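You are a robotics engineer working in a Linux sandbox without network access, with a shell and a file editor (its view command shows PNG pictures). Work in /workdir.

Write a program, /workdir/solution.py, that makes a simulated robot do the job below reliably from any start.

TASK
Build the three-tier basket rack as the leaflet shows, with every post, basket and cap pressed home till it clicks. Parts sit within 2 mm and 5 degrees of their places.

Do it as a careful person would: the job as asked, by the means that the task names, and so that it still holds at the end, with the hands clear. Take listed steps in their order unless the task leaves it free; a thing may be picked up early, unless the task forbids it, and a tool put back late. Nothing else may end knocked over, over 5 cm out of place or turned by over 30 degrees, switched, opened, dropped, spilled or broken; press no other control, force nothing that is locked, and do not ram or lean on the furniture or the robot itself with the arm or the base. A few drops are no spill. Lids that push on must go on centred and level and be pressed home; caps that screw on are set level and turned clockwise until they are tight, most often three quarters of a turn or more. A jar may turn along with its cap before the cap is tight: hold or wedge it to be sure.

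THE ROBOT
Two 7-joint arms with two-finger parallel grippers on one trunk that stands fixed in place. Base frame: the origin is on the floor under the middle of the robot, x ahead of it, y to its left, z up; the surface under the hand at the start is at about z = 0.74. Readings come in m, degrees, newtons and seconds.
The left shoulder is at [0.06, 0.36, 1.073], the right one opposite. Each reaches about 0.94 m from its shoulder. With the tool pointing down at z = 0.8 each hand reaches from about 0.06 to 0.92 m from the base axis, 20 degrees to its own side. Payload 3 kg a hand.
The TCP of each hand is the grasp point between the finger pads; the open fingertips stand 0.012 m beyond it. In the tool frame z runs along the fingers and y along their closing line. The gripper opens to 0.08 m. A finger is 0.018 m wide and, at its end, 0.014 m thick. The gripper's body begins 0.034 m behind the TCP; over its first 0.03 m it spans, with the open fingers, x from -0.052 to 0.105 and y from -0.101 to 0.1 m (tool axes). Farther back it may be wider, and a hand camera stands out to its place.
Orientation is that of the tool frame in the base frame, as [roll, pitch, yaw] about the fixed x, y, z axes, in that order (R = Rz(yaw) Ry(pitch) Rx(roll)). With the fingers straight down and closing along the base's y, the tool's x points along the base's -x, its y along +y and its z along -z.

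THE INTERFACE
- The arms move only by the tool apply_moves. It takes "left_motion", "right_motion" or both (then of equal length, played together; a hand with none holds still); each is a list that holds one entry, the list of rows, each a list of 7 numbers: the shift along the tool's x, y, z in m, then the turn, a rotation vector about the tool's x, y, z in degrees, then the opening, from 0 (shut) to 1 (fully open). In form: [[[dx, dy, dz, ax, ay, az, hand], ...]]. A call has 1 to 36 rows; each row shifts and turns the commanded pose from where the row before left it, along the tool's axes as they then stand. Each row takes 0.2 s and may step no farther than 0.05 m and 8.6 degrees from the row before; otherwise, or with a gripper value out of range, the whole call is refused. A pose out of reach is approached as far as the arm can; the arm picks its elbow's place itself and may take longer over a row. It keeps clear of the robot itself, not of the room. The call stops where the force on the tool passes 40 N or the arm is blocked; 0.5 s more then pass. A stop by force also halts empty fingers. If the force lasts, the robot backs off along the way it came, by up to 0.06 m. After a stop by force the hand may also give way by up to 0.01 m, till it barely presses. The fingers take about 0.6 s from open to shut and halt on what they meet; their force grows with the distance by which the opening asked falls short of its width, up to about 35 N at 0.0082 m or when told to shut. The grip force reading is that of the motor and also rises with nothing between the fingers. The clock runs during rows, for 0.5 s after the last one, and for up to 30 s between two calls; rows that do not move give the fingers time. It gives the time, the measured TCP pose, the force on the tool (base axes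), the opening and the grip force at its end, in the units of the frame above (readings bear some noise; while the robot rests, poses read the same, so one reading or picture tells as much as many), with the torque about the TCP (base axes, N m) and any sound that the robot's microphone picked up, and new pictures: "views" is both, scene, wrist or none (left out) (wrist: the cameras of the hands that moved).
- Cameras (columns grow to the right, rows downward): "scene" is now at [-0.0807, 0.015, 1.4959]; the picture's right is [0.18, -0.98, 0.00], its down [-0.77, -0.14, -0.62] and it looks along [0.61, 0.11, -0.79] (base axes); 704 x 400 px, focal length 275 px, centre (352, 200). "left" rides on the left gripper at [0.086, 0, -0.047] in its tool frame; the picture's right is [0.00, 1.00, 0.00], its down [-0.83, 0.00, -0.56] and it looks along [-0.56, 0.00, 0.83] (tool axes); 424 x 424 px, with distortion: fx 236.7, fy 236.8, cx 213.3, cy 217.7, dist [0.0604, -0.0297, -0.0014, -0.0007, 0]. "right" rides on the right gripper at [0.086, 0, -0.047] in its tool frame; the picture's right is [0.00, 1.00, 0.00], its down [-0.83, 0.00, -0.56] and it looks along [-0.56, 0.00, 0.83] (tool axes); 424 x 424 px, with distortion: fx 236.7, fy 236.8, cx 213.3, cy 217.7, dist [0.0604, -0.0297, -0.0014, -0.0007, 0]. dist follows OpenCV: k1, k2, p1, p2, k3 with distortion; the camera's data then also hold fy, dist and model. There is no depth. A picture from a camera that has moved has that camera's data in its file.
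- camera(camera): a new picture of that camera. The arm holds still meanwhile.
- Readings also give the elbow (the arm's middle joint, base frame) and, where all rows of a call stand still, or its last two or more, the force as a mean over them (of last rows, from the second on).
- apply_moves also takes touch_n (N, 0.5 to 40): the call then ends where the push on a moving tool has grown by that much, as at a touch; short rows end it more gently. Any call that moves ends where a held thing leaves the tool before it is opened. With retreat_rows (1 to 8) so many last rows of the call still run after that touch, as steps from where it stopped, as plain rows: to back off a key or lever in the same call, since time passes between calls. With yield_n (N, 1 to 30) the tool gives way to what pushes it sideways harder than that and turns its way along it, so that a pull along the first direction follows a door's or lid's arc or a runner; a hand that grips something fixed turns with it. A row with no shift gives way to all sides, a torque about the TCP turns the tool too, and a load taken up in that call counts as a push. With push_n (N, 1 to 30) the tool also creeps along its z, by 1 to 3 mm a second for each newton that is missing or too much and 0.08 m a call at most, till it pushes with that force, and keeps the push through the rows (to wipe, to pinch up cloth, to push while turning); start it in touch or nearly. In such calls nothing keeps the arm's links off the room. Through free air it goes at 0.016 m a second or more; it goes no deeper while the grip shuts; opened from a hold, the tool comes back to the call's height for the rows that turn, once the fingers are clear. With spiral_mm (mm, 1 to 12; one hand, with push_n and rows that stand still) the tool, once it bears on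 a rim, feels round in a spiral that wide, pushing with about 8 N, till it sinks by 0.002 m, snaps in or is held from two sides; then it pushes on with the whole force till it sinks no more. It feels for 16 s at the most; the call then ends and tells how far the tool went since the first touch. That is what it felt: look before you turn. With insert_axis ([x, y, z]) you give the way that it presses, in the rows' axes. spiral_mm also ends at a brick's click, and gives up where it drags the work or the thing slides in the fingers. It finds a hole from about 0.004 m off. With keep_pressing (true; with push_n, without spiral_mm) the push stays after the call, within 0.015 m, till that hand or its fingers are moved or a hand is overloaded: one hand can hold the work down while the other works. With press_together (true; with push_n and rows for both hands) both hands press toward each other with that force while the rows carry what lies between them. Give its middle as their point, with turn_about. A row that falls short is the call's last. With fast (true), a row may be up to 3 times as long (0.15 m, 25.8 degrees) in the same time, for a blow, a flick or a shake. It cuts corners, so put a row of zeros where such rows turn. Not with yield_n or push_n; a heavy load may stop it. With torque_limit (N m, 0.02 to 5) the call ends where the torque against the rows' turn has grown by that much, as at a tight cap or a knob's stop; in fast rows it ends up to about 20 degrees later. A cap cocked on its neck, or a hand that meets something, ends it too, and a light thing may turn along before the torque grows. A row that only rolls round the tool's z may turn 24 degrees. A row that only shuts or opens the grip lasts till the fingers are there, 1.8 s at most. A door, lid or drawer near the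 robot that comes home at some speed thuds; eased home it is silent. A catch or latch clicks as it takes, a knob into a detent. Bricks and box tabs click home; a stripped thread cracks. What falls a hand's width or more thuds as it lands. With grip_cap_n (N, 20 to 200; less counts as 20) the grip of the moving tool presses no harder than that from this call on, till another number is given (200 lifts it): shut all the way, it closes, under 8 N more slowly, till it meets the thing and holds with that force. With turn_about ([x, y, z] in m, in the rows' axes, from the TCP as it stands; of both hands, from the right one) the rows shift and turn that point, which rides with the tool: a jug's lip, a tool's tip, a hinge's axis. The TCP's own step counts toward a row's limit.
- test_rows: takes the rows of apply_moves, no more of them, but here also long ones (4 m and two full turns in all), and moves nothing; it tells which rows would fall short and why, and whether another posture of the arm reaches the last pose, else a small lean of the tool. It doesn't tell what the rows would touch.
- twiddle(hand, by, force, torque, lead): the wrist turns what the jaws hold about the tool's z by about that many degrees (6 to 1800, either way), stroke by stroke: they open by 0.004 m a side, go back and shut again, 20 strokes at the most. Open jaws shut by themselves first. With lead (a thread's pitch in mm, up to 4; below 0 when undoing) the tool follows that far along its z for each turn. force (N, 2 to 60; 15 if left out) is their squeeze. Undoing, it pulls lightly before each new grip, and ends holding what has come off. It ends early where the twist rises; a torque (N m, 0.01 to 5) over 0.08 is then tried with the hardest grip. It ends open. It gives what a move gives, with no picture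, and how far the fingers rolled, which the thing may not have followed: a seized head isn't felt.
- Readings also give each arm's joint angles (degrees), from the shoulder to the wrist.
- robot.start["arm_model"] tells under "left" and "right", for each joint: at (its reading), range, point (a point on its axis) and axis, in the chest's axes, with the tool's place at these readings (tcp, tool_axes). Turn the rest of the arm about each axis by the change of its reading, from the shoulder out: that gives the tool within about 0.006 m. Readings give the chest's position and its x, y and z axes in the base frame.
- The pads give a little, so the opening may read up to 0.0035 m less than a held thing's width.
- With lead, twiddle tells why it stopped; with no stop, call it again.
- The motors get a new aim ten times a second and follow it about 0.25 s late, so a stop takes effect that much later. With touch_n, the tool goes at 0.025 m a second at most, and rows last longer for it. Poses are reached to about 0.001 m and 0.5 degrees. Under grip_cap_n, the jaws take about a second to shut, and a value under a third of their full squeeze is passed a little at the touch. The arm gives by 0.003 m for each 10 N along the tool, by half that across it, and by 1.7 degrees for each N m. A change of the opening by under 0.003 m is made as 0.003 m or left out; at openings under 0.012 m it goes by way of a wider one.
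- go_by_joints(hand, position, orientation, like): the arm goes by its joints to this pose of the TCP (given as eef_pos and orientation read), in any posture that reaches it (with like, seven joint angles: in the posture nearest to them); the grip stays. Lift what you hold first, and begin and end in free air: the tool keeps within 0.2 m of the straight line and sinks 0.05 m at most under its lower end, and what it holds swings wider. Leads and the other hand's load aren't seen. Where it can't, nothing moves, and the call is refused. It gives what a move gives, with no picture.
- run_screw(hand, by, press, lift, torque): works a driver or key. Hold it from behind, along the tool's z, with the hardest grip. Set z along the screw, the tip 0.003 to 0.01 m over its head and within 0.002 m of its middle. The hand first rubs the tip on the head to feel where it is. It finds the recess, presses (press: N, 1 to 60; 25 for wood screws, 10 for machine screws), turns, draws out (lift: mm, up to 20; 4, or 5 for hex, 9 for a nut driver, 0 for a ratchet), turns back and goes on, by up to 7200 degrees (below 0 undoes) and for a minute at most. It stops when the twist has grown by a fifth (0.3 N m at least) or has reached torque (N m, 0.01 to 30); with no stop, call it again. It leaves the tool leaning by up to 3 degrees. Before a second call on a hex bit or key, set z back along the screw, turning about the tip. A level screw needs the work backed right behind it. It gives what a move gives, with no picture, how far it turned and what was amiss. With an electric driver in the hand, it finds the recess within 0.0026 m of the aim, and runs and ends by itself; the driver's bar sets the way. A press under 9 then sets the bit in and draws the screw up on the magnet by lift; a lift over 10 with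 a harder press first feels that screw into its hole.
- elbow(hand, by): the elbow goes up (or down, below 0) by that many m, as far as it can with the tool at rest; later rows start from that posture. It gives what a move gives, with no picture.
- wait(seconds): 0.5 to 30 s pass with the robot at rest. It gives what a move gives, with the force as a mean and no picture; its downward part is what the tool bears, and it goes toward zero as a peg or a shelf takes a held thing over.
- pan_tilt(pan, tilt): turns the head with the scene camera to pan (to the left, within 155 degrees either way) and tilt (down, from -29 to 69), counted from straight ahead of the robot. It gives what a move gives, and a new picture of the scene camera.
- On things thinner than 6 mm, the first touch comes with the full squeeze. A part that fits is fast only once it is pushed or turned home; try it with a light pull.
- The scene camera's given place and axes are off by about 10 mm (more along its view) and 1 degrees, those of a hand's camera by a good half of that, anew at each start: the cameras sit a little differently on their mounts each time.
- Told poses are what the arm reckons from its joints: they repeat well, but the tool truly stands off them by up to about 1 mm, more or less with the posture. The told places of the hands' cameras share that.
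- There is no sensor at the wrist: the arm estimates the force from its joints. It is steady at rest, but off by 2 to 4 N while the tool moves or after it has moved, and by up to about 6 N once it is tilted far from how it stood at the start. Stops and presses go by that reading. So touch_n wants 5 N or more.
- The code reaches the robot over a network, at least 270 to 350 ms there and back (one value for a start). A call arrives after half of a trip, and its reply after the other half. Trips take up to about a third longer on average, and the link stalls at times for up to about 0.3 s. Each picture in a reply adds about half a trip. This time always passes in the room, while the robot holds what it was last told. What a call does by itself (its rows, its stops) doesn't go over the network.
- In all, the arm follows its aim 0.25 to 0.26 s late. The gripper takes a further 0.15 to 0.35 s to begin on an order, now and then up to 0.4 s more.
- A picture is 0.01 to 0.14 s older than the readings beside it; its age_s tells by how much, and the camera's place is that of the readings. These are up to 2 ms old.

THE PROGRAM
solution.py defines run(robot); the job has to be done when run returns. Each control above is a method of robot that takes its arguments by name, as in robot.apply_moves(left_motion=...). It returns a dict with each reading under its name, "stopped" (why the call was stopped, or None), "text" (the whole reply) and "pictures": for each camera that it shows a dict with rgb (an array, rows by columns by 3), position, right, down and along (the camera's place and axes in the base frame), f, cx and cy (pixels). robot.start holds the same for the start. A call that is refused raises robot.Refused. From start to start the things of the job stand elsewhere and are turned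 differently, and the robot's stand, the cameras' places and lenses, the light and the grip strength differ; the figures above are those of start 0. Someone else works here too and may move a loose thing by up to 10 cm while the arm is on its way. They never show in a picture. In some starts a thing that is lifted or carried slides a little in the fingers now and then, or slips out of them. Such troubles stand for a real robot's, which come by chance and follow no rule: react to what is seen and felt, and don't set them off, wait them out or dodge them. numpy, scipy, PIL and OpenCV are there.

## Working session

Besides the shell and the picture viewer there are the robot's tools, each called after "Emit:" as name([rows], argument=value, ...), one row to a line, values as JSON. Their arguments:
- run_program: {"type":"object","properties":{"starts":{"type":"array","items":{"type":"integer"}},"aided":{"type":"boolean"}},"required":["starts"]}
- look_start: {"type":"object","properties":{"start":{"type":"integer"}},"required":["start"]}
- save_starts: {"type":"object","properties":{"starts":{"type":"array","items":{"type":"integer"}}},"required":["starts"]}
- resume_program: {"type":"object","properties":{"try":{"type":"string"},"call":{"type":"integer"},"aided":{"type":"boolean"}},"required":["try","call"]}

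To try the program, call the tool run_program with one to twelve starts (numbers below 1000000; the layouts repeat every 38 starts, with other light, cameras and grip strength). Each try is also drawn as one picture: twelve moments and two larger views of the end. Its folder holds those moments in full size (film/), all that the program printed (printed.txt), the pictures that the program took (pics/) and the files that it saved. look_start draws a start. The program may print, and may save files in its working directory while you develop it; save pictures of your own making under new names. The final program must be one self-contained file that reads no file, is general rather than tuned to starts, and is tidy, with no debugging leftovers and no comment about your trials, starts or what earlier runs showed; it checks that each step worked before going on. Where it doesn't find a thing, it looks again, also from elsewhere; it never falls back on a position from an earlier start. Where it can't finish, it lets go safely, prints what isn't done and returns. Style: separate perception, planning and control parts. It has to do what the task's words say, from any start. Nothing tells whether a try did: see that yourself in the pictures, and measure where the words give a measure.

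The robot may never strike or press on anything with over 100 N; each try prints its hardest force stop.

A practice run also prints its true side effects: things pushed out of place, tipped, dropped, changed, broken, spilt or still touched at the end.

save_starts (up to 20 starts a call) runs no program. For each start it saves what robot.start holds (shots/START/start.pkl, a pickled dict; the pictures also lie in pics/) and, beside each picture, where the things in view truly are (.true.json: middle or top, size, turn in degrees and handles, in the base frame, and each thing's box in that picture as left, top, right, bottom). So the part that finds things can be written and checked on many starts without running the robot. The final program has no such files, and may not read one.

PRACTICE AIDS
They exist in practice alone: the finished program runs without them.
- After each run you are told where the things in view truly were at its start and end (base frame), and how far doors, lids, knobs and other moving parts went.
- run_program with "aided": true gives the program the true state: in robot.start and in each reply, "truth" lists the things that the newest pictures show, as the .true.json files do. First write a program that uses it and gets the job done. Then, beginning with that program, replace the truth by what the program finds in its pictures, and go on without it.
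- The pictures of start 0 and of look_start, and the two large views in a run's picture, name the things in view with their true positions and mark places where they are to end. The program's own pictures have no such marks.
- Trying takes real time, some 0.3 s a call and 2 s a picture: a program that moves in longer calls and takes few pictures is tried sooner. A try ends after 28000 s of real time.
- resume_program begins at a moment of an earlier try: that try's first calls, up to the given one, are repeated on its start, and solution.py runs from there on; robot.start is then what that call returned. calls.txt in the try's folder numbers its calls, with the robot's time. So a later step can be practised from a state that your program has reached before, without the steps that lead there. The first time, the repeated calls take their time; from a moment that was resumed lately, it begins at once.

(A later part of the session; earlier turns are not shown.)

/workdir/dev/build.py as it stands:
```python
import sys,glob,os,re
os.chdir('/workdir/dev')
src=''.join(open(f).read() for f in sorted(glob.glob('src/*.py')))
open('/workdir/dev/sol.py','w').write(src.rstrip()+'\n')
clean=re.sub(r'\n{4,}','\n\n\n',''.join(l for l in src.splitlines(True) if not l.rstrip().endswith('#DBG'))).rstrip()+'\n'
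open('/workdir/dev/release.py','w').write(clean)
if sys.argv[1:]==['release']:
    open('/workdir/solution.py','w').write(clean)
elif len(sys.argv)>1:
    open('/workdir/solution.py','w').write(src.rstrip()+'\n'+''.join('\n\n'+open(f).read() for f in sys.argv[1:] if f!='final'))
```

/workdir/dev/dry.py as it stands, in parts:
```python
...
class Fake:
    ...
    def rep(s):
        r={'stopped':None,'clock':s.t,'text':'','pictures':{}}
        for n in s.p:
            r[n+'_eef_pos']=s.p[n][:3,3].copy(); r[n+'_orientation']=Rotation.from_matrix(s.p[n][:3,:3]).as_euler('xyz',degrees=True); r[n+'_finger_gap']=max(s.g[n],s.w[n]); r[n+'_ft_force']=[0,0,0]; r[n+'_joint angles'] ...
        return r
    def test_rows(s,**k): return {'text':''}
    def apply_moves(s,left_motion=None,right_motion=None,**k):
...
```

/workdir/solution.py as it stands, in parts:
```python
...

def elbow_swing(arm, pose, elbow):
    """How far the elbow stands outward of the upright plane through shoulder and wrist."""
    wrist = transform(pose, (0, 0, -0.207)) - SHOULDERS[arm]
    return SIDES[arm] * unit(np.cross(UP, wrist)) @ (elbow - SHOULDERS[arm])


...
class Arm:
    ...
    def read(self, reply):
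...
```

```bash
cd /workdir/dev; python3 - <<'EOF'
s=open('dry.py').read()
if 'def elbow' not in s:
    s=s.replace("    def test_rows(s,**k)","    def elbow(s,**k): return s.rep()\n    def go_by_joints(s,**k): return s.rep()\n    def test_rows(s,**k)")
    open('dry.py','w').write(s)
EOF
./py -W ignore dry.py 4 11; python3 build.py release; python3 lint.py; cp -r src /tmp/src_ctx11b; grep -n -i "trial\|DBG\|log(\|dump(\|pickle\|open(\|truth\|start [0-9]\|earlier\|layout" ../solution.py; grep -n "#" ../solution.py | grep -v "# ====\|# ----" | cut -c1-170 | head -120; wc ../solution.py
```

```text
4 left 0 sim 744 aside 5 ho 0 raised 0 rim 1 room 0.005 left t=26 blue | reach 0.004 right t=696 divider []
11 left 0 sim 704 aside 5 ho 0 raised 0 rim 0 room -0.005 left t=184 pink []
unused []
unused local basket_grasps {'world'}
3075 lines; 0 over 120; max 120
445:    ratios = np.log(pixels[:, ::2] / pixels[:, 1:2]) - WOOD_RATIOS
468:        self.colour = np.dstack([self.warmth, self.rosiness, 0.25 * np.log(self.light + 15)])
1035:    light = np.log(view.light + 10)
23:# Geometry: the parts, the hand, and poses
31:# A basket's frame lies in the middle of its perforated floor, with x along its length.
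41:WALL_SLOPE, WALL_MIDDLE = 12, (0.0675, 0.0304)          # of a long wall together with its skirt
46:# Posts and caps have their frame at the tip of the spigot, with z along their axis.
47:# A profile is a list of (radius, height) rings.
53:ON_THE_RIM = {'post': 0.0115, 'cap': 0.0106}            # height over home of a part that misses its socket
55:# A divider's frame lies in the middle of its lower edge, with x along that edge.
57:SLOT_DEPTH, HOLDER_DEPTH = 0.0345, 0.013                # how far it sinks between the ribs, and into its holder
59:# A board's frame lies under the middle of its divider, with x pointing to the row of posts.
155:# Geometry: shapes, and what is known about the table
177:# The two convex pieces of each part. Of a cap in the shade, only the top may stand out.
228:    inspected: bool = False                             # whether it was seen from close by
229:    quality: float = np.inf                             # of its fit to the pictures; beyond doubt from 1 on
252:    bare: np.ndarray = None                             # map of where bare wood was seen
253:    scenery: np.ndarray = None                          # points of things that are not ours
256:    spots: list = field(default_factory=list)           # pale things that await a closer look
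257:    doubted: list = field(default_factory=list)         # finds that a closer look did not bear out
258:    failed: list = field(default_factory=list)          # tool poses at which a grasp or a look did not work
259:    site: np.ndarray = None                             # where the rack is meant to stand
260:    rack: np.ndarray = None                             # pose of the rack's top basket; before that, its site
262:    unpressed: bool = False                             # that basket has not clicked yet
263:    filled: list = field(default_factory=list)          # that basket's sockets with a post or cap
264:    slotted: list = field(default_factory=list)         # its slots with a divider
420:# Perception: pictures
423:WOOD_RATIOS = np.array([0.277, -0.388])                 # the logarithms of its red and its blue over its green
582:# Perception: baskets
585:CLOSE_FAITH = 100               # a close view shows too little outline to overrule what is expected
781:# Perception: posts, caps and dividers from close by
1072:# Perception: the whole table
1076:FARTHEST_PART = 0.95                                    # no hand gets at a part beyond this x
1367:# Planning
1371:FOLDED_STRETCH = 0.2135         # with the elbow straight up, its joint is at its end here
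1372:EASY_STRETCH = 0.23             # nearer to the shoulder than this, the elbow has to swing aside
1373:INWARD_TWIST = 20               # an upper arm turned so far lets the elbow swing to the inner side
1374:WORK_WIDTH = 0.66               # all of a hand stays this near the middle between the boards
1375:HOVER = 0.07                    # how far short of a grasp the last look is taken
1376:PEEK_HEIGHT = 0.05              # at this height over its home a basket's floor clears the posts
1377:PEEK_SHIFT = 0.155              # and this far to the side, all of it does
1378:CARRY_HEIGHT = 0.065            # the least height of a carried part over the table
1379:CLIMB = 0.06                    # the most that a route rises in each of its steps
1380:MOST_ACROSS = 0.23              # how far past the middle an arm may work
1381:CAP_ROOM = 0.09                 # a cap nearer than this to the rack is hard to pick up
1382:SHIFT_HEIGHT = 0.035            # how high a basket is lifted to be moved out of the way
1385:SETTING_LEANS = (-26, 49)       # how far the tool can lean with its fingers at the table
1386:CAP_SLACK = 19                  # a cap that is let go at this tilt still rights itself
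1388:# Where the tool's point is put: below a post's top, and above the other parts' own frames.
1391:CAP_ANYHOW = 0.023              # the width of a cap that is taken askew or by its ends
1561:    purpose: str                                        # 'fit', 'hand over' or 'set down'
1564:    overshoot: float = 0.0                              # how much deeper the fingers feel for the ground
1566:    hold: np.ndarray = None                             # the tool's pose in the part's frame
1567:    shift: np.ndarray = None                            # where a basket that is in the way is to go
1673:                + 12 * (lift > 0 and is_propped(part))              # the lower finger would pass over its edge
1682:    farthest = 0.017 if part.kind == 'yellow' else 0.022            # short of the ribs for the dividers
2291:# Control: one arm
2309:        self.mount = np.zeros(6)                        # how the hand camera sits off its told place
2310:        self.gains = None                               # and its white balance
2311:        self.load = None                                # the held part, posed in the tool frame
2313:        self.taken_at = None                            # the tool's pose when it picked that part up
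2493:# Control: the job
2496:TOUCH = 6                       # newtons
2497:RIM_DOUBT = 0.0018              # a tip this near to the height of a socket's rim rests on it
2498:MOST_STEPS, MOST_TROUBLES = 160, 12             # the latter without a part being fitted
2786:        for _ in range(3 if arm.awkward() else 1):      # a fast swing of the elbow feels like a touch, too
2910:                arm.load.pose = shifted(arm.load.pose, over_rim * UP)       # it hangs deeper than was thought
3007:            arm.wait(5)                                 # a divider that is wedged works itself loose
  3075  18193 153741 ../solution.py
```

```bash
cd /workdir; ls -la solution.py; cmp solution.py dev/release.py && echo same; wc -l solution.py; ls /workdir | head -30
```

```text
-rw-r--r-- 1 agent agent 153741 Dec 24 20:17 solution.py
same
3075 solution.py
dev
pics
runs
shots
solution.py
start0
```

Emit:
run_program(starts=[460,498,456,457,458,459,461,464,465,466,468,470])

```text
start 460: the program ran to its end; ended at 1133 s after 738 calls; force stops 0; side effects: none; picture: runs/056_start460/film.png
truly, at the start (base frame, m): footed blue basket middle [0.459, -0.003, 0.767], turned -1.0 degrees; white basket divider middle [0.332, 0.255, 0.774], turned -90.0 degrees; white basket divider middle [0.332, -0.355, 0.774], turned -90.0 degrees; pink basket middle [0.529, 0.289, 0.772], turned 94.0 degrees; yellow basket middle [0.561, -0.229, 0.772], turned -79.0 degrees; grey post middle [0.39, 0.345, 0.793], turned 90.0 degrees; grey post middle [0.39, 0.285, 0.793], turned 90.0 degrees; grey post middle [0.39, 0.225, 0.793], turned 90.0 degrees; grey post middle [0.39, 0.165, 0.793], turned 90.0 degrees; grey post middle [0.39, -0.265, 0.793], turned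 90.0 degrees; grey post middle [0.39, -0.325, 0.793], turned 90.0 degrees; grey post middle [0.39, -0.385, 0.793], turned 90.0 degrees; grey post middle [0.39, -0.445, 0.793], turned 90.0 degrees; grey dome cap middle [0.347, 0.405, 0.752], turned 3.0 degrees; grey dome cap middle [0.298, 0.108, 0.752], turned 28.0 degrees; grey dome cap middle [0.309, -0.132, 0.752], turned -67.0 degrees
truly, at the end (base frame, m): footed blue basket middle [0.363, -0.052, 0.767], turned -92.0 degrees; white basket divider middle [0.366, -0.018, 0.952], turned -2.0 degrees; white basket divider middle [0.361, -0.086, 0.952], turned 178.0 degrees; pink basket middle [0.363, -0.052, 0.859], turned -92.0 degrees; yellow basket middle [0.363, -0.052, 0.947], turned -92.0 degrees; grey post middle [0.305, 0.054, 0.914], turned 68.0 degrees; grey post middle [0.305, 0.054, 0.826], turned 113.0 degrees; grey post middle [0.429, 0.05, 0.914], turned 68.0 degrees; grey post middle [0.422, -0.158, 0.826], turned 153.0 degrees; grey post middle [0.298, -0.154, 0.826], turned 108.0 degrees; grey post middle [0.298, -0.154, 0.914], turned 109.0 degrees; grey post middle [0.422, -0.158, 0.914], turned 153.0 degrees; grey dome cap middle [0.305, 0.054, 0.972], turned -124.0 degrees; grey dome cap middle [0.429, 0.05, 0.972], turned -54.0 degrees; grey dome cap middle [0.422, -0.158, 0.972], turned -35.0 degrees; grey dome cap middle [0.298, -0.154, 0.972], turned -62.0 degrees
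The rack is built.

start 498: the program ran to its end; ended at 1053 s after 661 calls; force stops 0; side effects: none; picture: runs/056_start498/film.png
truly, at the start (base frame, m): footed blue basket middle [0.459, -0.002, 0.767], turned -1.0 degrees; white basket divider middle [0.332, 0.255, 0.774], turned -90.0 degrees; white basket divider middle [0.332, -0.355, 0.774], turned -90.0 degrees; pink basket middle [0.529, 0.289, 0.772], turned 94.0 degrees; yellow basket middle [0.561, -0.229, 0.772], turned -79.0 degrees; grey post middle [0.39, 0.345, 0.793], turned 90.0 degrees; grey post middle [0.39, 0.285, 0.793], turned 90.0 degrees; grey post middle [0.39, 0.225, 0.793], turned 90.0 degrees; grey post middle [0.39, 0.165, 0.793], turned 90.0 degrees; grey post middle [0.39, -0.265, 0.793], turned 90.0 degrees; grey post middle [0.39, -0.325, 0.793], turned 90.0 degrees; grey post middle [0.39, -0.385, 0.793], turned 90.0 degrees; grey post middle [0.39, -0.445, 0.793], turned 90.0 degrees; grey dome cap middle [0.347, 0.405, 0.752], turned 3.0 degrees; grey dome cap middle [0.298, 0.108, 0.752], turned 28.0 degrees; grey dome cap middle [0.309, -0.132, 0.752], turned -67.0 degrees
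truly, at the end (base frame, m): footed blue basket middle [0.371, -0.048, 0.767], turned 88.0 degrees; white basket divider middle [0.373, -0.013, 0.952], turned -2.0 degrees; white basket divider middle [0.369, -0.082, 0.952], turned 178.0 degrees; pink basket middle [0.371, -0.048, 0.859], turned -92.0 degrees; yellow basket middle [0.371, -0.048, 0.947], turned -92.0 degrees; grey post middle [0.313, 0.059, 0.914], turned 68.0 degrees; grey post middle [0.313, 0.059, 0.826], turned 112.0 degrees; grey post middle [0.437, 0.054, 0.914], turned 67.0 degrees; grey post middle [0.428, -0.154, 0.826], turned 108.0 degrees; grey post middle [0.304, -0.149, 0.914], turned 108.0 degrees; grey post middle [0.428, -0.154, 0.914], turned 152.0 degrees; grey post middle [0.304, -0.149, 0.826], turned 152.0 degrees; grey dome cap middle [0.313, 0.059, 0.972], turned -124.0 degrees; grey dome cap middle [0.437, 0.054, 0.972], turned -115.0 degrees; grey dome cap middle [0.428, -0.154, 0.972], turned -49.0 degrees; grey dome cap middle [0.304, -0.149, 0.972], turned -64.0 degrees
The rack is built.

start 456: the program ran to its end; ended at 1031 s after 614 calls; force stops 0; side effects: none; picture: runs/056_start456/film.png
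truly, at the start (base frame, m): footed blue basket middle [0.523, 0.118, 0.767], turned 6.0 degrees; white basket divider middle [0.436, 0.405, 0.774], turned -90.0 degrees; white basket divider middle [0.447, -0.202, 0.774], turned -91.0 degrees; pink basket middle [0.614, 0.348, 0.772], turned 96.0 degrees; yellow basket middle [0.666, -0.257, 0.772], turned 142.0 degrees; grey post middle [0.494, 0.495, 0.793], turned 90.0 degrees; grey post middle [0.494, 0.435, 0.793], turned 90.0 degrees; grey post middle [0.494, 0.375, 0.793], turned 90.0 degrees; grey post middle [0.494, 0.315, 0.793], turned 90.0 degrees; grey post middle [0.507, -0.114, 0.793], turned 89.0 degrees; grey post middle [0.505, -0.174, 0.793], turned 89.0 degrees; grey post middle [0.504, -0.234, 0.793], turned 89.0 degrees; grey post middle [0.503, -0.294, 0.793], turned 89.0 degrees; grey dome cap middle [0.465, 0.575, 0.752], turned -82.0 degrees; grey dome cap middle [0.385, 0.494, 0.752], turned -176.0 degrees; grey dome cap middle [0.389, -0.022, 0.752], turned -16.0 degrees
truly, at the end (base frame, m): footed blue basket middle [0.638, 0.078, 0.767], turned -90.0 degrees; white basket divider middle [0.639, 0.112, 0.952], turned 0.0 degrees; white basket divider middle [0.639, 0.044, 0.952], turned -180.0 degrees; pink basket middle [0.638, 0.078, 0.859], turned 90.0 degrees; yellow basket middle [0.638, 0.078, 0.947], turned 90.0 degrees; grey post middle [0.576, 0.182, 0.914], turned 69.0 degrees; grey post middle [0.7, 0.182, 0.914], turned 114.0 degrees; grey post middle [0.576, 0.182, 0.826], turned 115.0 degrees; grey post middle [0.7, -0.026, 0.826], turned 154.0 degrees; grey post middle [0.576, -0.026, 0.826], turned 154.0 degrees; grey post middle [0.576, -0.026, 0.914],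 turned 109.0 degrees; grey post middle [0.7, -0.026, 0.914], turned 153.0 degrees; grey dome cap middle [0.576, 0.182, 0.972], turned 92.0 degrees; grey dome cap middle [0.7, 0.182, 0.972], turned 179.0 degrees; grey dome cap middle [0.7, -0.026, 0.972], turned 5.0 degrees; grey dome cap middle [0.576, -0.026, 0.972], turned -63.0 degrees
The rack is built.

start 457: the program ran to its end; ended at 1030 s after 673 calls; force stops 0; side effects: none; picture: runs/056_start457/film.png
truly, at the start (base frame, m): footed blue basket middle [0.552, 0.014, 0.767], turned -162.0 degrees; white basket divider middle [0.432, 0.295, 0.774], turned -87.0 degrees; white basket divider middle [0.43, -0.301, 0.774], turned -89.0 degrees; pink basket middle [0.662, 0.264, 0.772], turned -165.0 degrees; yellow basket middle [0.661, -0.255, 0.772], turned -158.0 degrees; grey post middle [0.484, 0.388, 0.793], turned 93.0 degrees; grey post middle [0.488, 0.328, 0.793], turned 93.0 degrees; grey post middle [0.492, 0.269, 0.793], turned 93.0 degrees; grey post middle [0.495, 0.209, 0.793], turned 93.0 degrees; grey post middle [0.486, -0.211, 0.793], turned 91.0 degrees; grey post middle [0.487, -0.271, 0.793], turned 91.0 degrees; grey post middle [0.488, -0.331, 0.793], turned 91.0 degrees; grey post middle [0.489, -0.391, 0.793], turned 91.0 degrees; grey dome cap middle [0.573, 0.379, 0.761], turned 91.0 degrees; grey dome cap middle [0.6, 0.436, 0.761], turned 152.0 degrees; grey dome cap middle [0.47, -0.125, 0.752], turned -91.0 degrees
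truly, at the end (base frame, m): footed blue basket middle [0.638, 0.003, 0.767], turned 90.0 degrees; white basket divider middle [0.639, 0.037, 0.952], turned 0.0 degrees; pink basket middle [0.638, 0.003, 0.859], turned 90.0 degrees; yellow basket middle [0.638, 0.003, 0.947], turned -90.0 degrees; grey post middle [0.576, 0.107, 0.914], turned 73.0 degrees; grey post middle [0.576, 0.107, 0.826], turned 104.0 degrees; grey post middle [0.7, 0.107, 0.914], turned 73.0 degrees; grey post middle [0.7, -0.101, 0.826], turned 156.0 degrees; grey post middle [0.576, -0.101, 0.914], turned 111.0 degrees; grey post middle [0.7, -0.101, 0.914], turned 155.0 degrees; grey post middle [0.576, -0.101, 0.826], turned 157.0 degrees; grey dome cap middle [0.7, 0.107, 0.972], turned 70.0 degrees; grey dome cap middle [0.576, 0.107, 0.972], turned 131.0 degrees; grey dome cap middle [0.576, -0.101, 0.972], turned 49.0 degrees; pink basket board middle [0.545, 0.302, 0.751], turned -87.0 degrees; yellow basket board middle [0.541, -0.3, 0.751], turned -89.0 degrees
Trying again: the fingers missed the cap.
The rack is built.

start 458: the program ran to its end; ended at 878 s after 540 calls; force stops 0; side effects: none; picture: runs/056_start458/film.png
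truly, at the start (base frame, m): footed blue basket middle [0.631, 0.067, 0.767], turned 98.0 degrees; white basket divider middle [0.417, 0.363, 0.774], turned -89.0 degrees; white basket divider middle [0.444, -0.239, 0.774], turned -95.0 degrees; pink basket middle [0.631, 0.358, 0.772], turned 8.0 degrees; yellow basket middle [0.641, -0.249, 0.772], turned -106.0 degrees; grey post middle [0.474, 0.455, 0.793], turned 91.0 degrees; grey post middle [0.475, 0.395, 0.793], turned 91.0 degrees; grey post middle [0.476, 0.335, 0.793], turned 91.0 degrees; grey post middle [0.477, 0.275, 0.793], turned 91.0 degrees; grey post middle [0.509, -0.154, 0.793], turned 85.0 degrees; grey post middle [0.504, -0.214, 0.793], turned 85.0 degrees; grey post middle [0.499, -0.274, 0.793], turned 85.0 degrees; grey post middle [0.494, -0.334, 0.793], turned 85.0 degrees; grey dome cap middle [0.563, 0.488, 0.761], turned -100.0 degrees; grey dome cap middle [0.436, 0.275, 0.761], turned 38.0 degrees; grey dome cap middle [0.412, 0.01, 0.752], turned 20.0 degrees
truly, at the end (base frame, m): footed blue basket middle [0.583, 0.059, 0.767], turned 90.0 degrees; white basket divider middle [0.584, 0.093, 0.952], turned 1.0 degrees; white basket divider middle [0.584, 0.025, 0.952], turned -179.0 degrees; pink basket middle [0.583, 0.059, 0.859], turned 90.0 degrees; yellow basket middle [0.583, 0.059, 0.947], turned -90.0 degrees; grey post middle [0.52, 0.163, 0.914], turned 72.0 degrees; grey post middle [0.52, 0.163, 0.826], turned 26.0 degrees; grey post middle [0.644, 0.164, 0.914], turned 72.0 degrees; grey post middle [0.645, -0.044, 0.826], turned 75.0 degrees; grey post middle [0.521, -0.045, 0.914], turned 105.0 degrees; grey post middle [0.645, -0.044, 0.914], turned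 76.0 degrees; grey post middle [0.521, -0.045, 0.826], turned 76.0 degrees; grey dome cap middle [0.644, 0.164, 0.972], turned -121.0 degrees; grey dome cap middle [0.52, 0.163, 0.972], turned 33.0 degrees; grey dome cap middle [0.645, -0.044, 0.972], turned 40.0 degrees; grey dome cap middle [0.521, -0.045, 0.972], turned 55.0 degrees
The rack is built.

start 459: the program ran to its end; ended at 1346 s after 822 calls; force stops 0; side effects: none; picture: runs/056_start459/film.png
truly, at the start (base frame, m): footed blue basket middle [0.628, 0.102, 0.767], turned -128.0 degrees; white basket divider middle [0.43, 0.401, 0.774], turned -89.0 degrees; white basket divider middle [0.451, -0.203, 0.774], turned -95.0 degrees; pink basket middle [0.667, 0.437, 0.772], turned 29.0 degrees; yellow basket middle [0.669, -0.201, 0.772], turned 162.0 degrees; grey post middle [0.487, 0.492, 0.793], turned 91.0 degrees; grey post middle [0.488, 0.432, 0.793], turned 91.0 degrees; grey post middle [0.489, 0.372, 0.793], turned 91.0 degrees; grey post middle [0.49, 0.312, 0.793], turned 91.0 degrees; grey post middle [0.518, -0.119, 0.793], turned 85.0 degrees; grey post middle [0.512, -0.178, 0.793], turned 85.0 degrees; grey post middle [0.506, -0.238, 0.793], turned 85.0 degrees; grey post middle [0.501, -0.298, 0.793], turned 85.0 degrees; grey dome cap middle [0.402, 0.555, 0.752], turned -13.0 degrees; grey dome cap middle [0.416, 0.278, 0.761], turned 132.0 degrees; grey dome cap middle [0.453, 0.089, 0.752], turned -161.0 degrees
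truly, at the end (base frame, m): footed blue basket middle [0.653, 0.093, 0.767], turned 88.0 degrees; white basket divider middle [0.654, 0.127, 0.952], turned -2.0 degrees; white basket divider middle [0.653, 0.059, 0.952], turned 178.0 degrees; pink basket middle [0.653, 0.093, 0.859], turned 88.0 degrees; yellow basket middle [0.653, 0.093, 0.947], turned -92.0 degrees; grey post middle [0.595, 0.199, 0.826], turned 114.0 degrees; grey post middle [0.595, 0.199, 0.914], turned 69.0 degrees; grey post middle [0.719, 0.195, 0.914], turned 114.0 degrees; grey post middle [0.712, -0.013, 0.826], turned 74.0 degrees; grey post middle [0.588, -0.009, 0.826], turned 73.0 degrees; grey post middle [0.588, -0.009, 0.914], turned 102.0 degrees; grey post middle [0.712, -0.013, 0.914], turned 75.0 degrees; grey dome cap middle [0.719, 0.195, 0.972], turned -19.0 degrees; grey dome cap middle [0.595, 0.199, 0.972], turned -146.0 degrees; grey dome cap middle [0.712, -0.013, 0.972], turned -143.0 degrees; grey dome cap middle [0.588, -0.009, 0.972], turned 58.0 degrees
Trying again: the pink basket slipped out of the fingers.
Trying again: the cap slipped out of the fingers.
The rack is built.

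start 461: the program ran to its end; ended at 998 s after 638 calls; force stops 0; side effects: none; picture: runs/056_start461/film.png
truly, at the start (base frame, m): footed blue basket middle [0.736, 0.105, 0.767], turned 4.0 degrees; white basket divider middle [0.521, 0.358, 0.774], turned -85.0 degrees; white basket divider middle [0.534, -0.26, 0.774], turned -90.0 degrees; pink basket middle [0.766, 0.369, 0.772], turned -160.0 degrees; yellow basket middle [0.755, -0.245, 0.772], turned -38.0 degrees; grey post middle [0.571, 0.452, 0.793], turned 95.0 degrees; grey post middle [0.576, 0.393, 0.793], turned 95.0 degrees; grey post middle [0.581, 0.333, 0.793], turned 95.0 degrees; grey post middle [0.586, 0.273, 0.793], turned 95.0 degrees; grey post middle [0.593, -0.17, 0.793], turned 90.0 degrees; grey post middle [0.592, -0.23, 0.793], turned 90.0 degrees; grey post middle [0.592, -0.29, 0.793], turned 90.0 degrees; grey post middle [0.592, -0.35, 0.793], turned 90.0 degrees; grey dome cap middle [0.49, 0.394, 0.761], turned 81.0 degrees; grey dome cap middle [0.576, 0.493, 0.761], turned -144.0 degrees; grey dome cap middle [0.511, -0.109, 0.752], turned -71.0 degrees
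truly, at the end (base frame, m): footed blue basket middle [0.673, 0.044, 0.767], turned -90.0 degrees; white basket divider middle [0.674, 0.078, 0.952], turned 0.0 degrees; white basket divider middle [0.673, 0.01, 0.952], turned -180.0 degrees; pink basket middle [0.673, 0.044, 0.859], turned 90.0 degrees; yellow basket middle [0.673, 0.044, 0.947], turned -90.0 degrees; grey post middle [0.611, 0.148, 0.914], turned 75.0 degrees; grey post middle [0.735, 0.147, 0.914], turned 105.0 degrees; grey post middle [0.611, 0.148, 0.826], turned 104.0 degrees; grey post middle [0.735, -0.06, 0.826], turned 155.0 degrees; grey post middle [0.611, -0.06, 0.914], turned 109.0 degrees; grey post middle [0.735, -0.061, 0.914], turned 154.0 degrees; grey post middle [0.611, -0.06, 0.826], turned 155.0 degrees; grey dome cap middle [0.611, 0.148, 0.972], turned 60.0 degrees; grey dome cap middle [0.735, 0.147, 0.972], turned 154.0 degrees; grey dome cap middle [0.735, -0.061, 0.972], turned -36.0 degrees; grey dome cap middle [0.611, -0.06, 0.972], turned -141.0 degrees
Trying again: the cap slipped out of the fingers.
The rack is built.

start 464: the program ran to its end; ended at 1061 s after 668 calls; force stops 0; side effects: none; picture: runs/056_start464/film.png
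truly, at the start (base frame, m): footed blue basket middle [0.678, -0.065, 0.767], turned -22.0 degrees; white basket divider middle [0.508, 0.257, 0.774], turned -98.0 degrees; white basket divider middle [0.466, -0.36, 0.774], turned -87.0 degrees; pink basket middle [0.691, 0.204, 0.772], turned 85.0 degrees; yellow basket middle [0.715, -0.398, 0.772], turned 166.0 degrees; grey post middle [0.579, 0.338, 0.793], turned 82.0 degrees; grey post middle [0.57, 0.279, 0.793], turned 82.0 degrees; grey post middle [0.562, 0.219, 0.793], turned 82.0 degrees; grey post middle [0.553, 0.16, 0.793], turned 82.0 degrees; grey post middle [0.519, -0.266, 0.793], turned 93.0 degrees; grey post middle [0.522, -0.326, 0.793], turned 93.0 degrees; grey post middle [0.525, -0.386, 0.793], turned 93.0 degrees; grey post middle [0.528, -0.446, 0.793], turned 93.0 degrees; grey dome cap middle [0.432, 0.255, 0.752], turned 148.0 degrees; grey dome cap middle [0.471, 0.193, 0.761], turned -76.0 degrees; grey dome cap middle [0.509, -0.077, 0.752], turned 117.0 degrees
truly, at the end (base frame, m): footed blue basket middle [0.637, -0.06, 0.767], turned -91.0 degrees; white basket divider middle [0.639, -0.026, 0.952], turned -1.0 degrees; white basket divider middle [0.637, -0.094, 0.952], turned 179.0 degrees; pink basket middle [0.637, -0.06, 0.859], turned 89.0 degrees; yellow basket middle [0.637, -0.06, 0.947], turned -91.0 degrees; grey post middle [0.577, 0.045, 0.914], turned 60.0 degrees; grey post middle [0.701, 0.043, 0.914], turned 31.0 degrees; grey post middle [0.577, 0.045, 0.826], turned 31.0 degrees; grey post middle [0.697, -0.165, 0.826], turned 143.0 degrees; grey post middle [0.573, -0.163, 0.826], turned 143.0 degrees; grey post middle [0.573, -0.163, 0.914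], turned 113.0 degrees; grey post middle [0.697, -0.165, 0.914], turned 142.0 degrees; grey dome cap middle [0.701, 0.043, 0.972], turned 127.0 degrees; grey dome cap middle [0.577, 0.045, 0.972], turned -99.0 degrees; grey dome cap middle [0.697, -0.165, 0.972], turned -165.0 degrees; grey dome cap middle [0.573, -0.163, 0.972], turned -145.0 degrees
Trying again: the cap slipped out of the fingers.
The rack is built.

start 465: the program ran to its end; ended at 1038 s after 643 calls; force stops 0; side effects: none; picture: runs/056_start465/film.png
truly, at the start (base frame, m): footed blue basket middle [0.693, -0.01, 0.767], turned -86.0 degrees; white basket divider middle [0.527, 0.309, 0.774], turned -99.0 degrees; white basket divider middle [0.532, -0.305, 0.774], turned -90.0 degrees; pink basket middle [0.748, 0.302, 0.772], turned -74.0 degrees; yellow basket middle [0.789, -0.312, 0.772], turned -167.0 degrees; grey post middle [0.598, 0.389, 0.793], turned 81.0 degrees; grey post middle [0.589, 0.329, 0.793], turned 81.0 degrees; grey post middle [0.58, 0.27, 0.793], turned 81.0 degrees; grey post middle [0.571, 0.211, 0.793], turned 81.0 degrees; grey post middle [0.59, -0.215, 0.793], turned 90.0 degrees; grey post middle [0.59, -0.275, 0.793], turned 90.0 degrees; grey post middle [0.59, -0.335, 0.793], turned 90.0 degrees; grey post middle [0.59, -0.395, 0.793], turned 90.0 degrees; grey dome cap middle [0.597, 0.422, 0.761], turned 77.0 degrees; grey dome cap middle [0.496, 0.178, 0.761], turned 66.0 degrees; grey dome cap middle [0.513, -0.04, 0.752], turned -41.0 degrees
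truly, at the end (base frame, m): footed blue basket middle [0.686, 0.004, 0.767], turned -91.0 degrees; white basket divider middle [0.685, 0.038, 0.952], turned 0.0 degrees; white basket divider middle [0.686, -0.03, 0.952], turned 180.0 degrees; pink basket middle [0.686, 0.004, 0.859], turned -91.0 degrees; yellow basket middle [0.686, 0.004, 0.947], turned -91.0 degrees; grey post middle [0.625, 0.108, 0.826], turned 31.0 degrees; grey post middle [0.625, 0.108, 0.914], turned 60.0 degrees; grey post middle [0.749, 0.107, 0.914], turned 36.0 degrees; grey post middle [0.747, -0.101, 0.826], turned 155.0 degrees; grey post middle [0.623, -0.1, 0.914], turned 109.0 degrees; grey post middle [0.747, -0.101, 0.914], turned 154.0 degrees; grey post middle [0.623, -0.1, 0.826], turned 154.0 degrees; grey dome cap middle [0.625, 0.108, 0.972], turned 132.0 degrees; grey dome cap middle [0.749, 0.107, 0.972], turned -26.0 degrees; grey dome cap middle [0.747, -0.101, 0.972], turned -20.0 degrees; grey dome cap middle [0.623, -0.1, 0.972], turned -38.0 degrees
Trying again: the post slipped out of the fingers.
The rack is built.

start 466: the program ran to its end; ended at 957 s after 598 calls; force stops 0; side effects: none; picture: runs/056_start466/film.png
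truly, at the start (base frame, m): footed blue basket middle [0.588, -0.028, 0.767], turned 11.0 degrees; white basket divider middle [0.482, 0.305, 0.774], turned -90.0 degrees; white basket divider middle [0.492, -0.317, 0.774], turned -91.0 degrees; pink basket middle [0.746, 0.334, 0.771], turned 77.0 degrees; yellow basket middle [0.746, -0.309, 0.772], turned -103.0 degrees; grey post middle [0.54, 0.395, 0.793], turned 90.0 degrees; grey post middle [0.54, 0.335, 0.793], turned 90.0 degrees; grey post middle [0.54, 0.275, 0.793], turned 90.0 degrees; grey post middle [0.54, 0.215, 0.793], turned 90.0 degrees; grey post middle [0.551, -0.228, 0.793], turned 89.0 degrees; grey post middle [0.551, -0.288, 0.793], turned 89.0 degrees; grey post middle [0.55, -0.348, 0.793], turned 89.0 degrees; grey post middle [0.549, -0.408, 0.793], turned 89.0 degrees; grey dome cap middle [0.507, 0.171, 0.761], turned -152.0 degrees; grey dome cap middle [0.438, 0.193, 0.752], turned 169.0 degrees; grey dome cap middle [0.475, -0.199, 0.761], turned 109.0 degrees
truly, at the end (base frame, m): footed blue basket middle [0.658, -0.005, 0.767], turned -91.0 degrees; white basket divider middle [0.659, 0.029, 0.952], turned -1.0 degrees; white basket divider middle [0.658, -0.039, 0.952], turned 179.0 degrees; pink basket middle [0.658, -0.005, 0.859], turned -91.0 degrees; yellow basket middle [0.658, -0.005, 0.947], turned -91.0 degrees; grey post middle [0.597, 0.1, 0.914], turned 68.0 degrees; grey post middle [0.597, 0.1, 0.826], turned 114.0 degrees; grey post middle [0.721, 0.098, 0.914], turned 69.0 degrees; grey post middle [0.718, -0.11, 0.826], turned 153.0 degrees; grey post middle [0.594, -0.108, 0.914], turned 109.0 degrees; grey post middle [0.718, -0.11, 0.914],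 turned 153.0 degrees; grey post middle [0.594, -0.108, 0.826], turned 108.0 degrees; grey dome cap middle [0.597, 0.1, 0.972], turned -143.0 degrees; grey dome cap middle [0.721, 0.098, 0.972], turned 103.0 degrees; grey dome cap middle [0.594, -0.108, 0.972], turned 159.0 degrees; grey dome cap middle [0.718, -0.11, 0.972], turned -15.0 degrees
The rack is built.

start 468: the program ran to its end; ended at 1022 s after 650 calls; force stops 0; side effects: none; picture: runs/056_start468/film.png
truly, at the start (base frame, m): footed blue basket middle [0.527, 0.063, 0.767], turned -20.0 degrees; white basket divider middle [0.443, 0.345, 0.774], turned -89.0 degrees; white basket divider middle [0.448, -0.231, 0.774], turned -85.0 degrees; pink basket middle [0.66, 0.346, 0.772], turned -19.0 degrees; yellow basket middle [0.683, -0.263, 0.772], turned -176.0 degrees; grey post middle [0.5, 0.436, 0.793], turned 91.0 degrees; grey post middle [0.501, 0.376, 0.793], turned 91.0 degrees; grey post middle [0.502, 0.316, 0.793], turned 91.0 degrees; grey post middle [0.502, 0.256, 0.793], turned 91.0 degrees; grey post middle [0.498, -0.136, 0.793], turned 95.0 degrees; grey post middle [0.503, -0.196, 0.793], turned 95.0 degrees; grey post middle [0.508, -0.256, 0.793], turned 95.0 degrees; grey post middle [0.513, -0.316, 0.793], turned 95.0 degrees; grey dome cap middle [0.387, 0.272, 0.752], turned -89.0 degrees; grey dome cap middle [0.388, 0.353, 0.752], turned -107.0 degrees; grey dome cap middle [0.463, -0.127, 0.761], turned 95.0 degrees
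truly, at the end (base frame, m): footed blue basket middle [0.642, 0.052, 0.767], turned 91.0 degrees; white basket divider middle [0.642, 0.087, 0.952], turned 1.0 degrees; pink basket middle [0.642, 0.052, 0.859], turned -89.0 degrees; yellow basket middle [0.642, 0.052, 0.947], turned -89.0 degrees; grey post middle [0.579, 0.156, 0.826], turned 117.0 degrees; grey post middle [0.579, 0.156, 0.914], turned 71.0 degrees; grey post middle [0.703, 0.157, 0.914], turned 117.0 degrees; grey post middle [0.705, -0.051, 0.826], turned 145.0 degrees; grey post middle [0.581, -0.052, 0.914], turned 117.0 degrees; grey post middle [0.705, -0.051, 0.914], turned 145.0 degrees; grey post middle [0.581, -0.052, 0.826], turned 145.0 degrees; grey dome cap middle [0.703, 0.157, 0.972], turned -120.0 degrees; grey dome cap middle [0.579, 0.156, 0.972], turned -125.0 degrees; grey dome cap middle [0.581, -0.052, 0.972], turned 101.0 degrees; grey dome cap middle [0.705, -0.051, 0.972], turned -149.0 degrees; dish cloth middle [0.516, 0.694, 0.74], its own corners [[0.388, 0.824, 0.741], [0.384, 0.575, 0.741], [0.636, 0.568, 0.741], [0.641, 0.818, 0.741]], 100% lying open
Trying again: the blue basket slipped out of the fingers.
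The rack is built.

start 470: the program ran to its end; ended at 975 s after 595 calls; force stops 0; side effects: none; picture: runs/056_start470/film.png
truly, at the start (base frame, m): footed blue basket middle [0.606, 0.027, 0.767], turned 175.0 degrees; white basket divider middle [0.49, 0.372, 0.774], turned -92.0 degrees; white basket divider middle [0.482, -0.255, 0.774], turned -90.0 degrees; pink basket middle [0.73, 0.3, 0.772], turned -45.0 degrees; yellow basket middle [0.739, -0.269, 0.772], turned 129.0 degrees; grey post middle [0.552, 0.46, 0.793], turned 88.0 degrees; grey post middle [0.549, 0.4, 0.793], turned 88.0 degrees; grey post middle [0.547, 0.34, 0.793], turned 88.0 degrees; grey post middle [0.545, 0.28, 0.793], turned 88.0 degrees; grey post middle [0.54, -0.165, 0.793], turned 90.0 degrees; grey post middle [0.54, -0.225, 0.793], turned 90.0 degrees; grey post middle [0.54, -0.285, 0.793], turned 90.0 degrees; grey post middle [0.54, -0.345, 0.793], turned 90.0 degrees; grey dome cap middle [0.44, 0.41, 0.752], turned 67.0 degrees; grey dome cap middle [0.538, 0.239, 0.761], turned -6.0 degrees; grey dome cap middle [0.436, -0.135, 0.752], turned 22.0 degrees
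truly, at the end (base frame, m): footed blue basket middle [0.656, 0.051, 0.767], turned -90.0 degrees; white basket divider middle [0.657, 0.085, 0.952], turned 1.0 degrees; pink basket middle [0.656, 0.051, 0.859], turned -90.0 degrees; yellow basket middle [0.656, 0.051, 0.947], turned -90.0 degrees; grey post middle [0.594, 0.155, 0.914], turned 68.0 degrees; grey post middle [0.718, 0.156, 0.914], turned 113.0 degrees; grey post middle [0.594, 0.155, 0.826], turned 38.0 degrees; grey post middle [0.719, -0.052, 0.826], turned 155.0 degrees; grey post middle [0.595, -0.053, 0.914], turned 111.0 degrees; grey post middle [0.719, -0.052, 0.914], turned 155.0 degrees; grey post middle [0.595, -0.053, 0.826], turned 155.0 degrees; grey dome cap middle [0.594, 0.155, 0.972], turned 62.0 degrees; grey dome cap middle [0.718, 0.156, 0.972], turned -100.0 degrees; grey dome cap middle [0.595, -0.053, 0.972], turned 72.0 degrees; grey dome cap middle [0.719, -0.052, 0.972], turned -73.0 degrees; yellow basket board middle [0.595, -0.255, 0.751], turned -90.0 degrees
The rack is built.
```

```bash
cd /workdir/dev; cat endpics.py; ls ../runs/056_start457 ../runs/056_start457/film; python3 endpics.py 056 457 468 470
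```

```text
import sys,glob
from PIL import Image, ImageDraw
ds=sorted(glob.glob(f'/workdir/runs/{sys.argv[1]}_start*'))
if len(sys.argv)>2: ds=[d for d in ds if d.split('start')[-1] in sys.argv[2:]]
n=len(ds); c=min(n,4); W=Image.new('RGB',(424*c,424*((n+c-1)//c)))
for i,d in enumerate(ds):
    fs=sorted(glob.glob(d+'/pics/*.png'),key=lambda f:int(f.split('/')[-1].split('_')[0]))
    im=Image.open(fs[-2]).convert('RGB').resize((424,424)); ImageDraw.Draw(im).text((4,4),d.split('/')[-1],fill='red')
    W.paste(im,(424*(i%c),424*(i//c)))
W.save('/tmp/m1.png')
../runs/056_start457:
calls.txt
film
film.png
pics
printed.txt
solution.py

../runs/056_start457/film:
00_0s.png
01_36s.png
02_72s.png
03_128s.png
04_186s.png
05_258s.png
06_357s.png
07_492s.png
08_641s.png
09_789s.png
10_922s.png
11_1030s.png
```

View /tmp/m1.png

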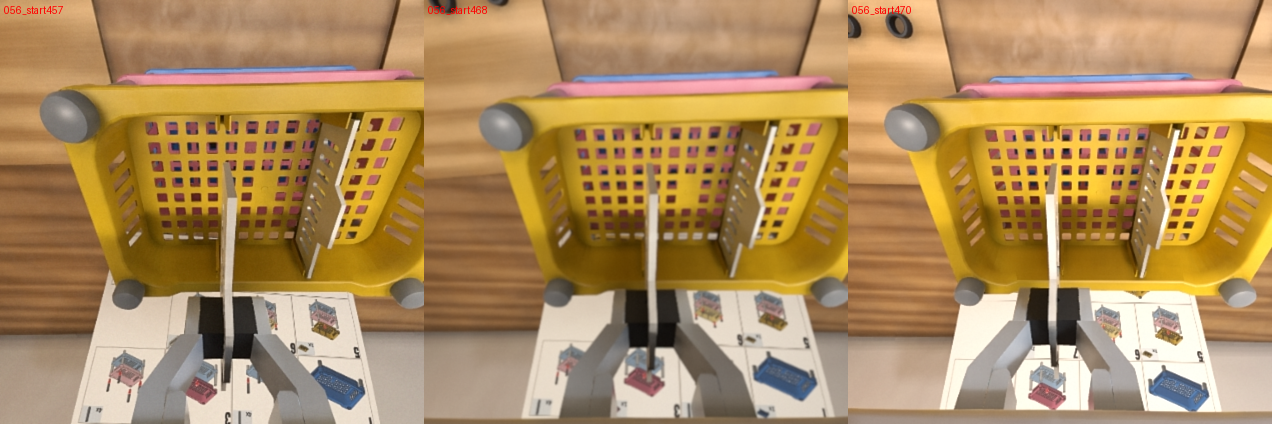

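View /workdir/runs/056_start457/film.png

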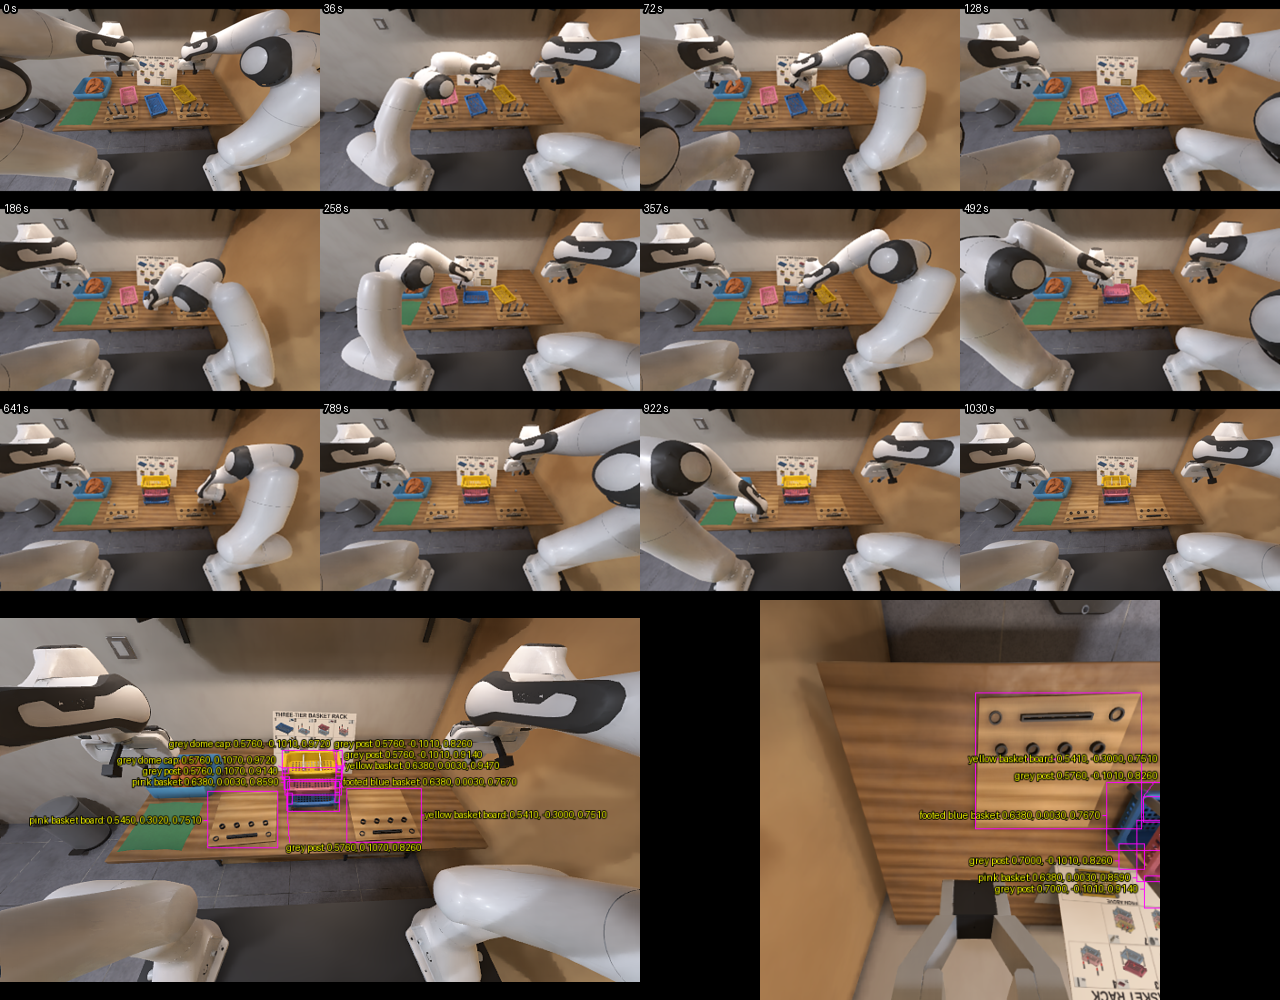

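```bash
cd /workdir/runs; for s in 457 468 470; do ls 056_start$s/pics | sort -n | tail -8; tail -12 056_start$s/calls.txt | cut -c1-220; echo; done; python3 - <<'EOF'
from PIL import Image
import glob
print(Image.open(sorted(glob.glob('/workdir/runs/056_start457/film/*.png'))[-1]).size)
EOF
```

```text
698_right.json
698_right.png
703_right.json
703_right.png
712_right.json
712_right.png
719_right.json
719_right.png
662 1010.6 s camera
663 1012.5 s apply_moves
664 1014.1 s apply_moves
665 1015.7 s apply_moves
666 1016.9 s apply_moves
667 1021.6 s apply_moves
668 1023.4 s apply_moves
669 1023.7 s test_rows
670 1026.1 s apply_moves
671 1026.4 s test_rows
672 1028.8 s apply_moves
673 1030.1 s elbow

675_right.json
675_right.png
680_right.json
680_right.png
689_right.json
689_right.png
697_right.json
697_right.png
639 1002.7 s apply_moves
640 1003.1 s camera
641 1005.6 s apply_moves
642 1007.2 s apply_moves
643 1009.0 s apply_moves
644 1010.2 s apply_moves
645 1015.0 s apply_moves
646 1016.8 s apply_moves
647 1017.1 s test_rows
648 1019.5 s apply_moves
649 1019.8 s test_rows
650 1022.3 s apply_moves

618_right.json
618_right.png
624_right.json
624_right.png
633_right.json
633_right.png
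640_right.json
640_right.png
584 955.4 s apply_moves
585 955.9 s camera
586 958.0 s apply_moves
587 959.7 s apply_moves
588 961.6 s apply_moves
589 962.9 s apply_moves
590 967.3 s apply_moves
591 969.1 s apply_moves
592 969.5 s test_rows
593 972.2 s apply_moves
594 972.5 s test_rows
595 975.2 s apply_moves

(640, 400)
```

```bash
cd /workdir; grep -n "def fit_divider\|def place_divider\|def .*divider\|def .*check\|def run" solution.py
```

```text
914:def sight_divider(views, guess):
1020:def follow_divider(view, pose):
1228:    def standing_dividers(self):
1658:def divider_grasps(world, part):
1949:def facing_view(divider):
2992:    def slot_divider(self, arm):
3028:    def seat_divider(self, arm, slot):
3067:def run(robot):
```

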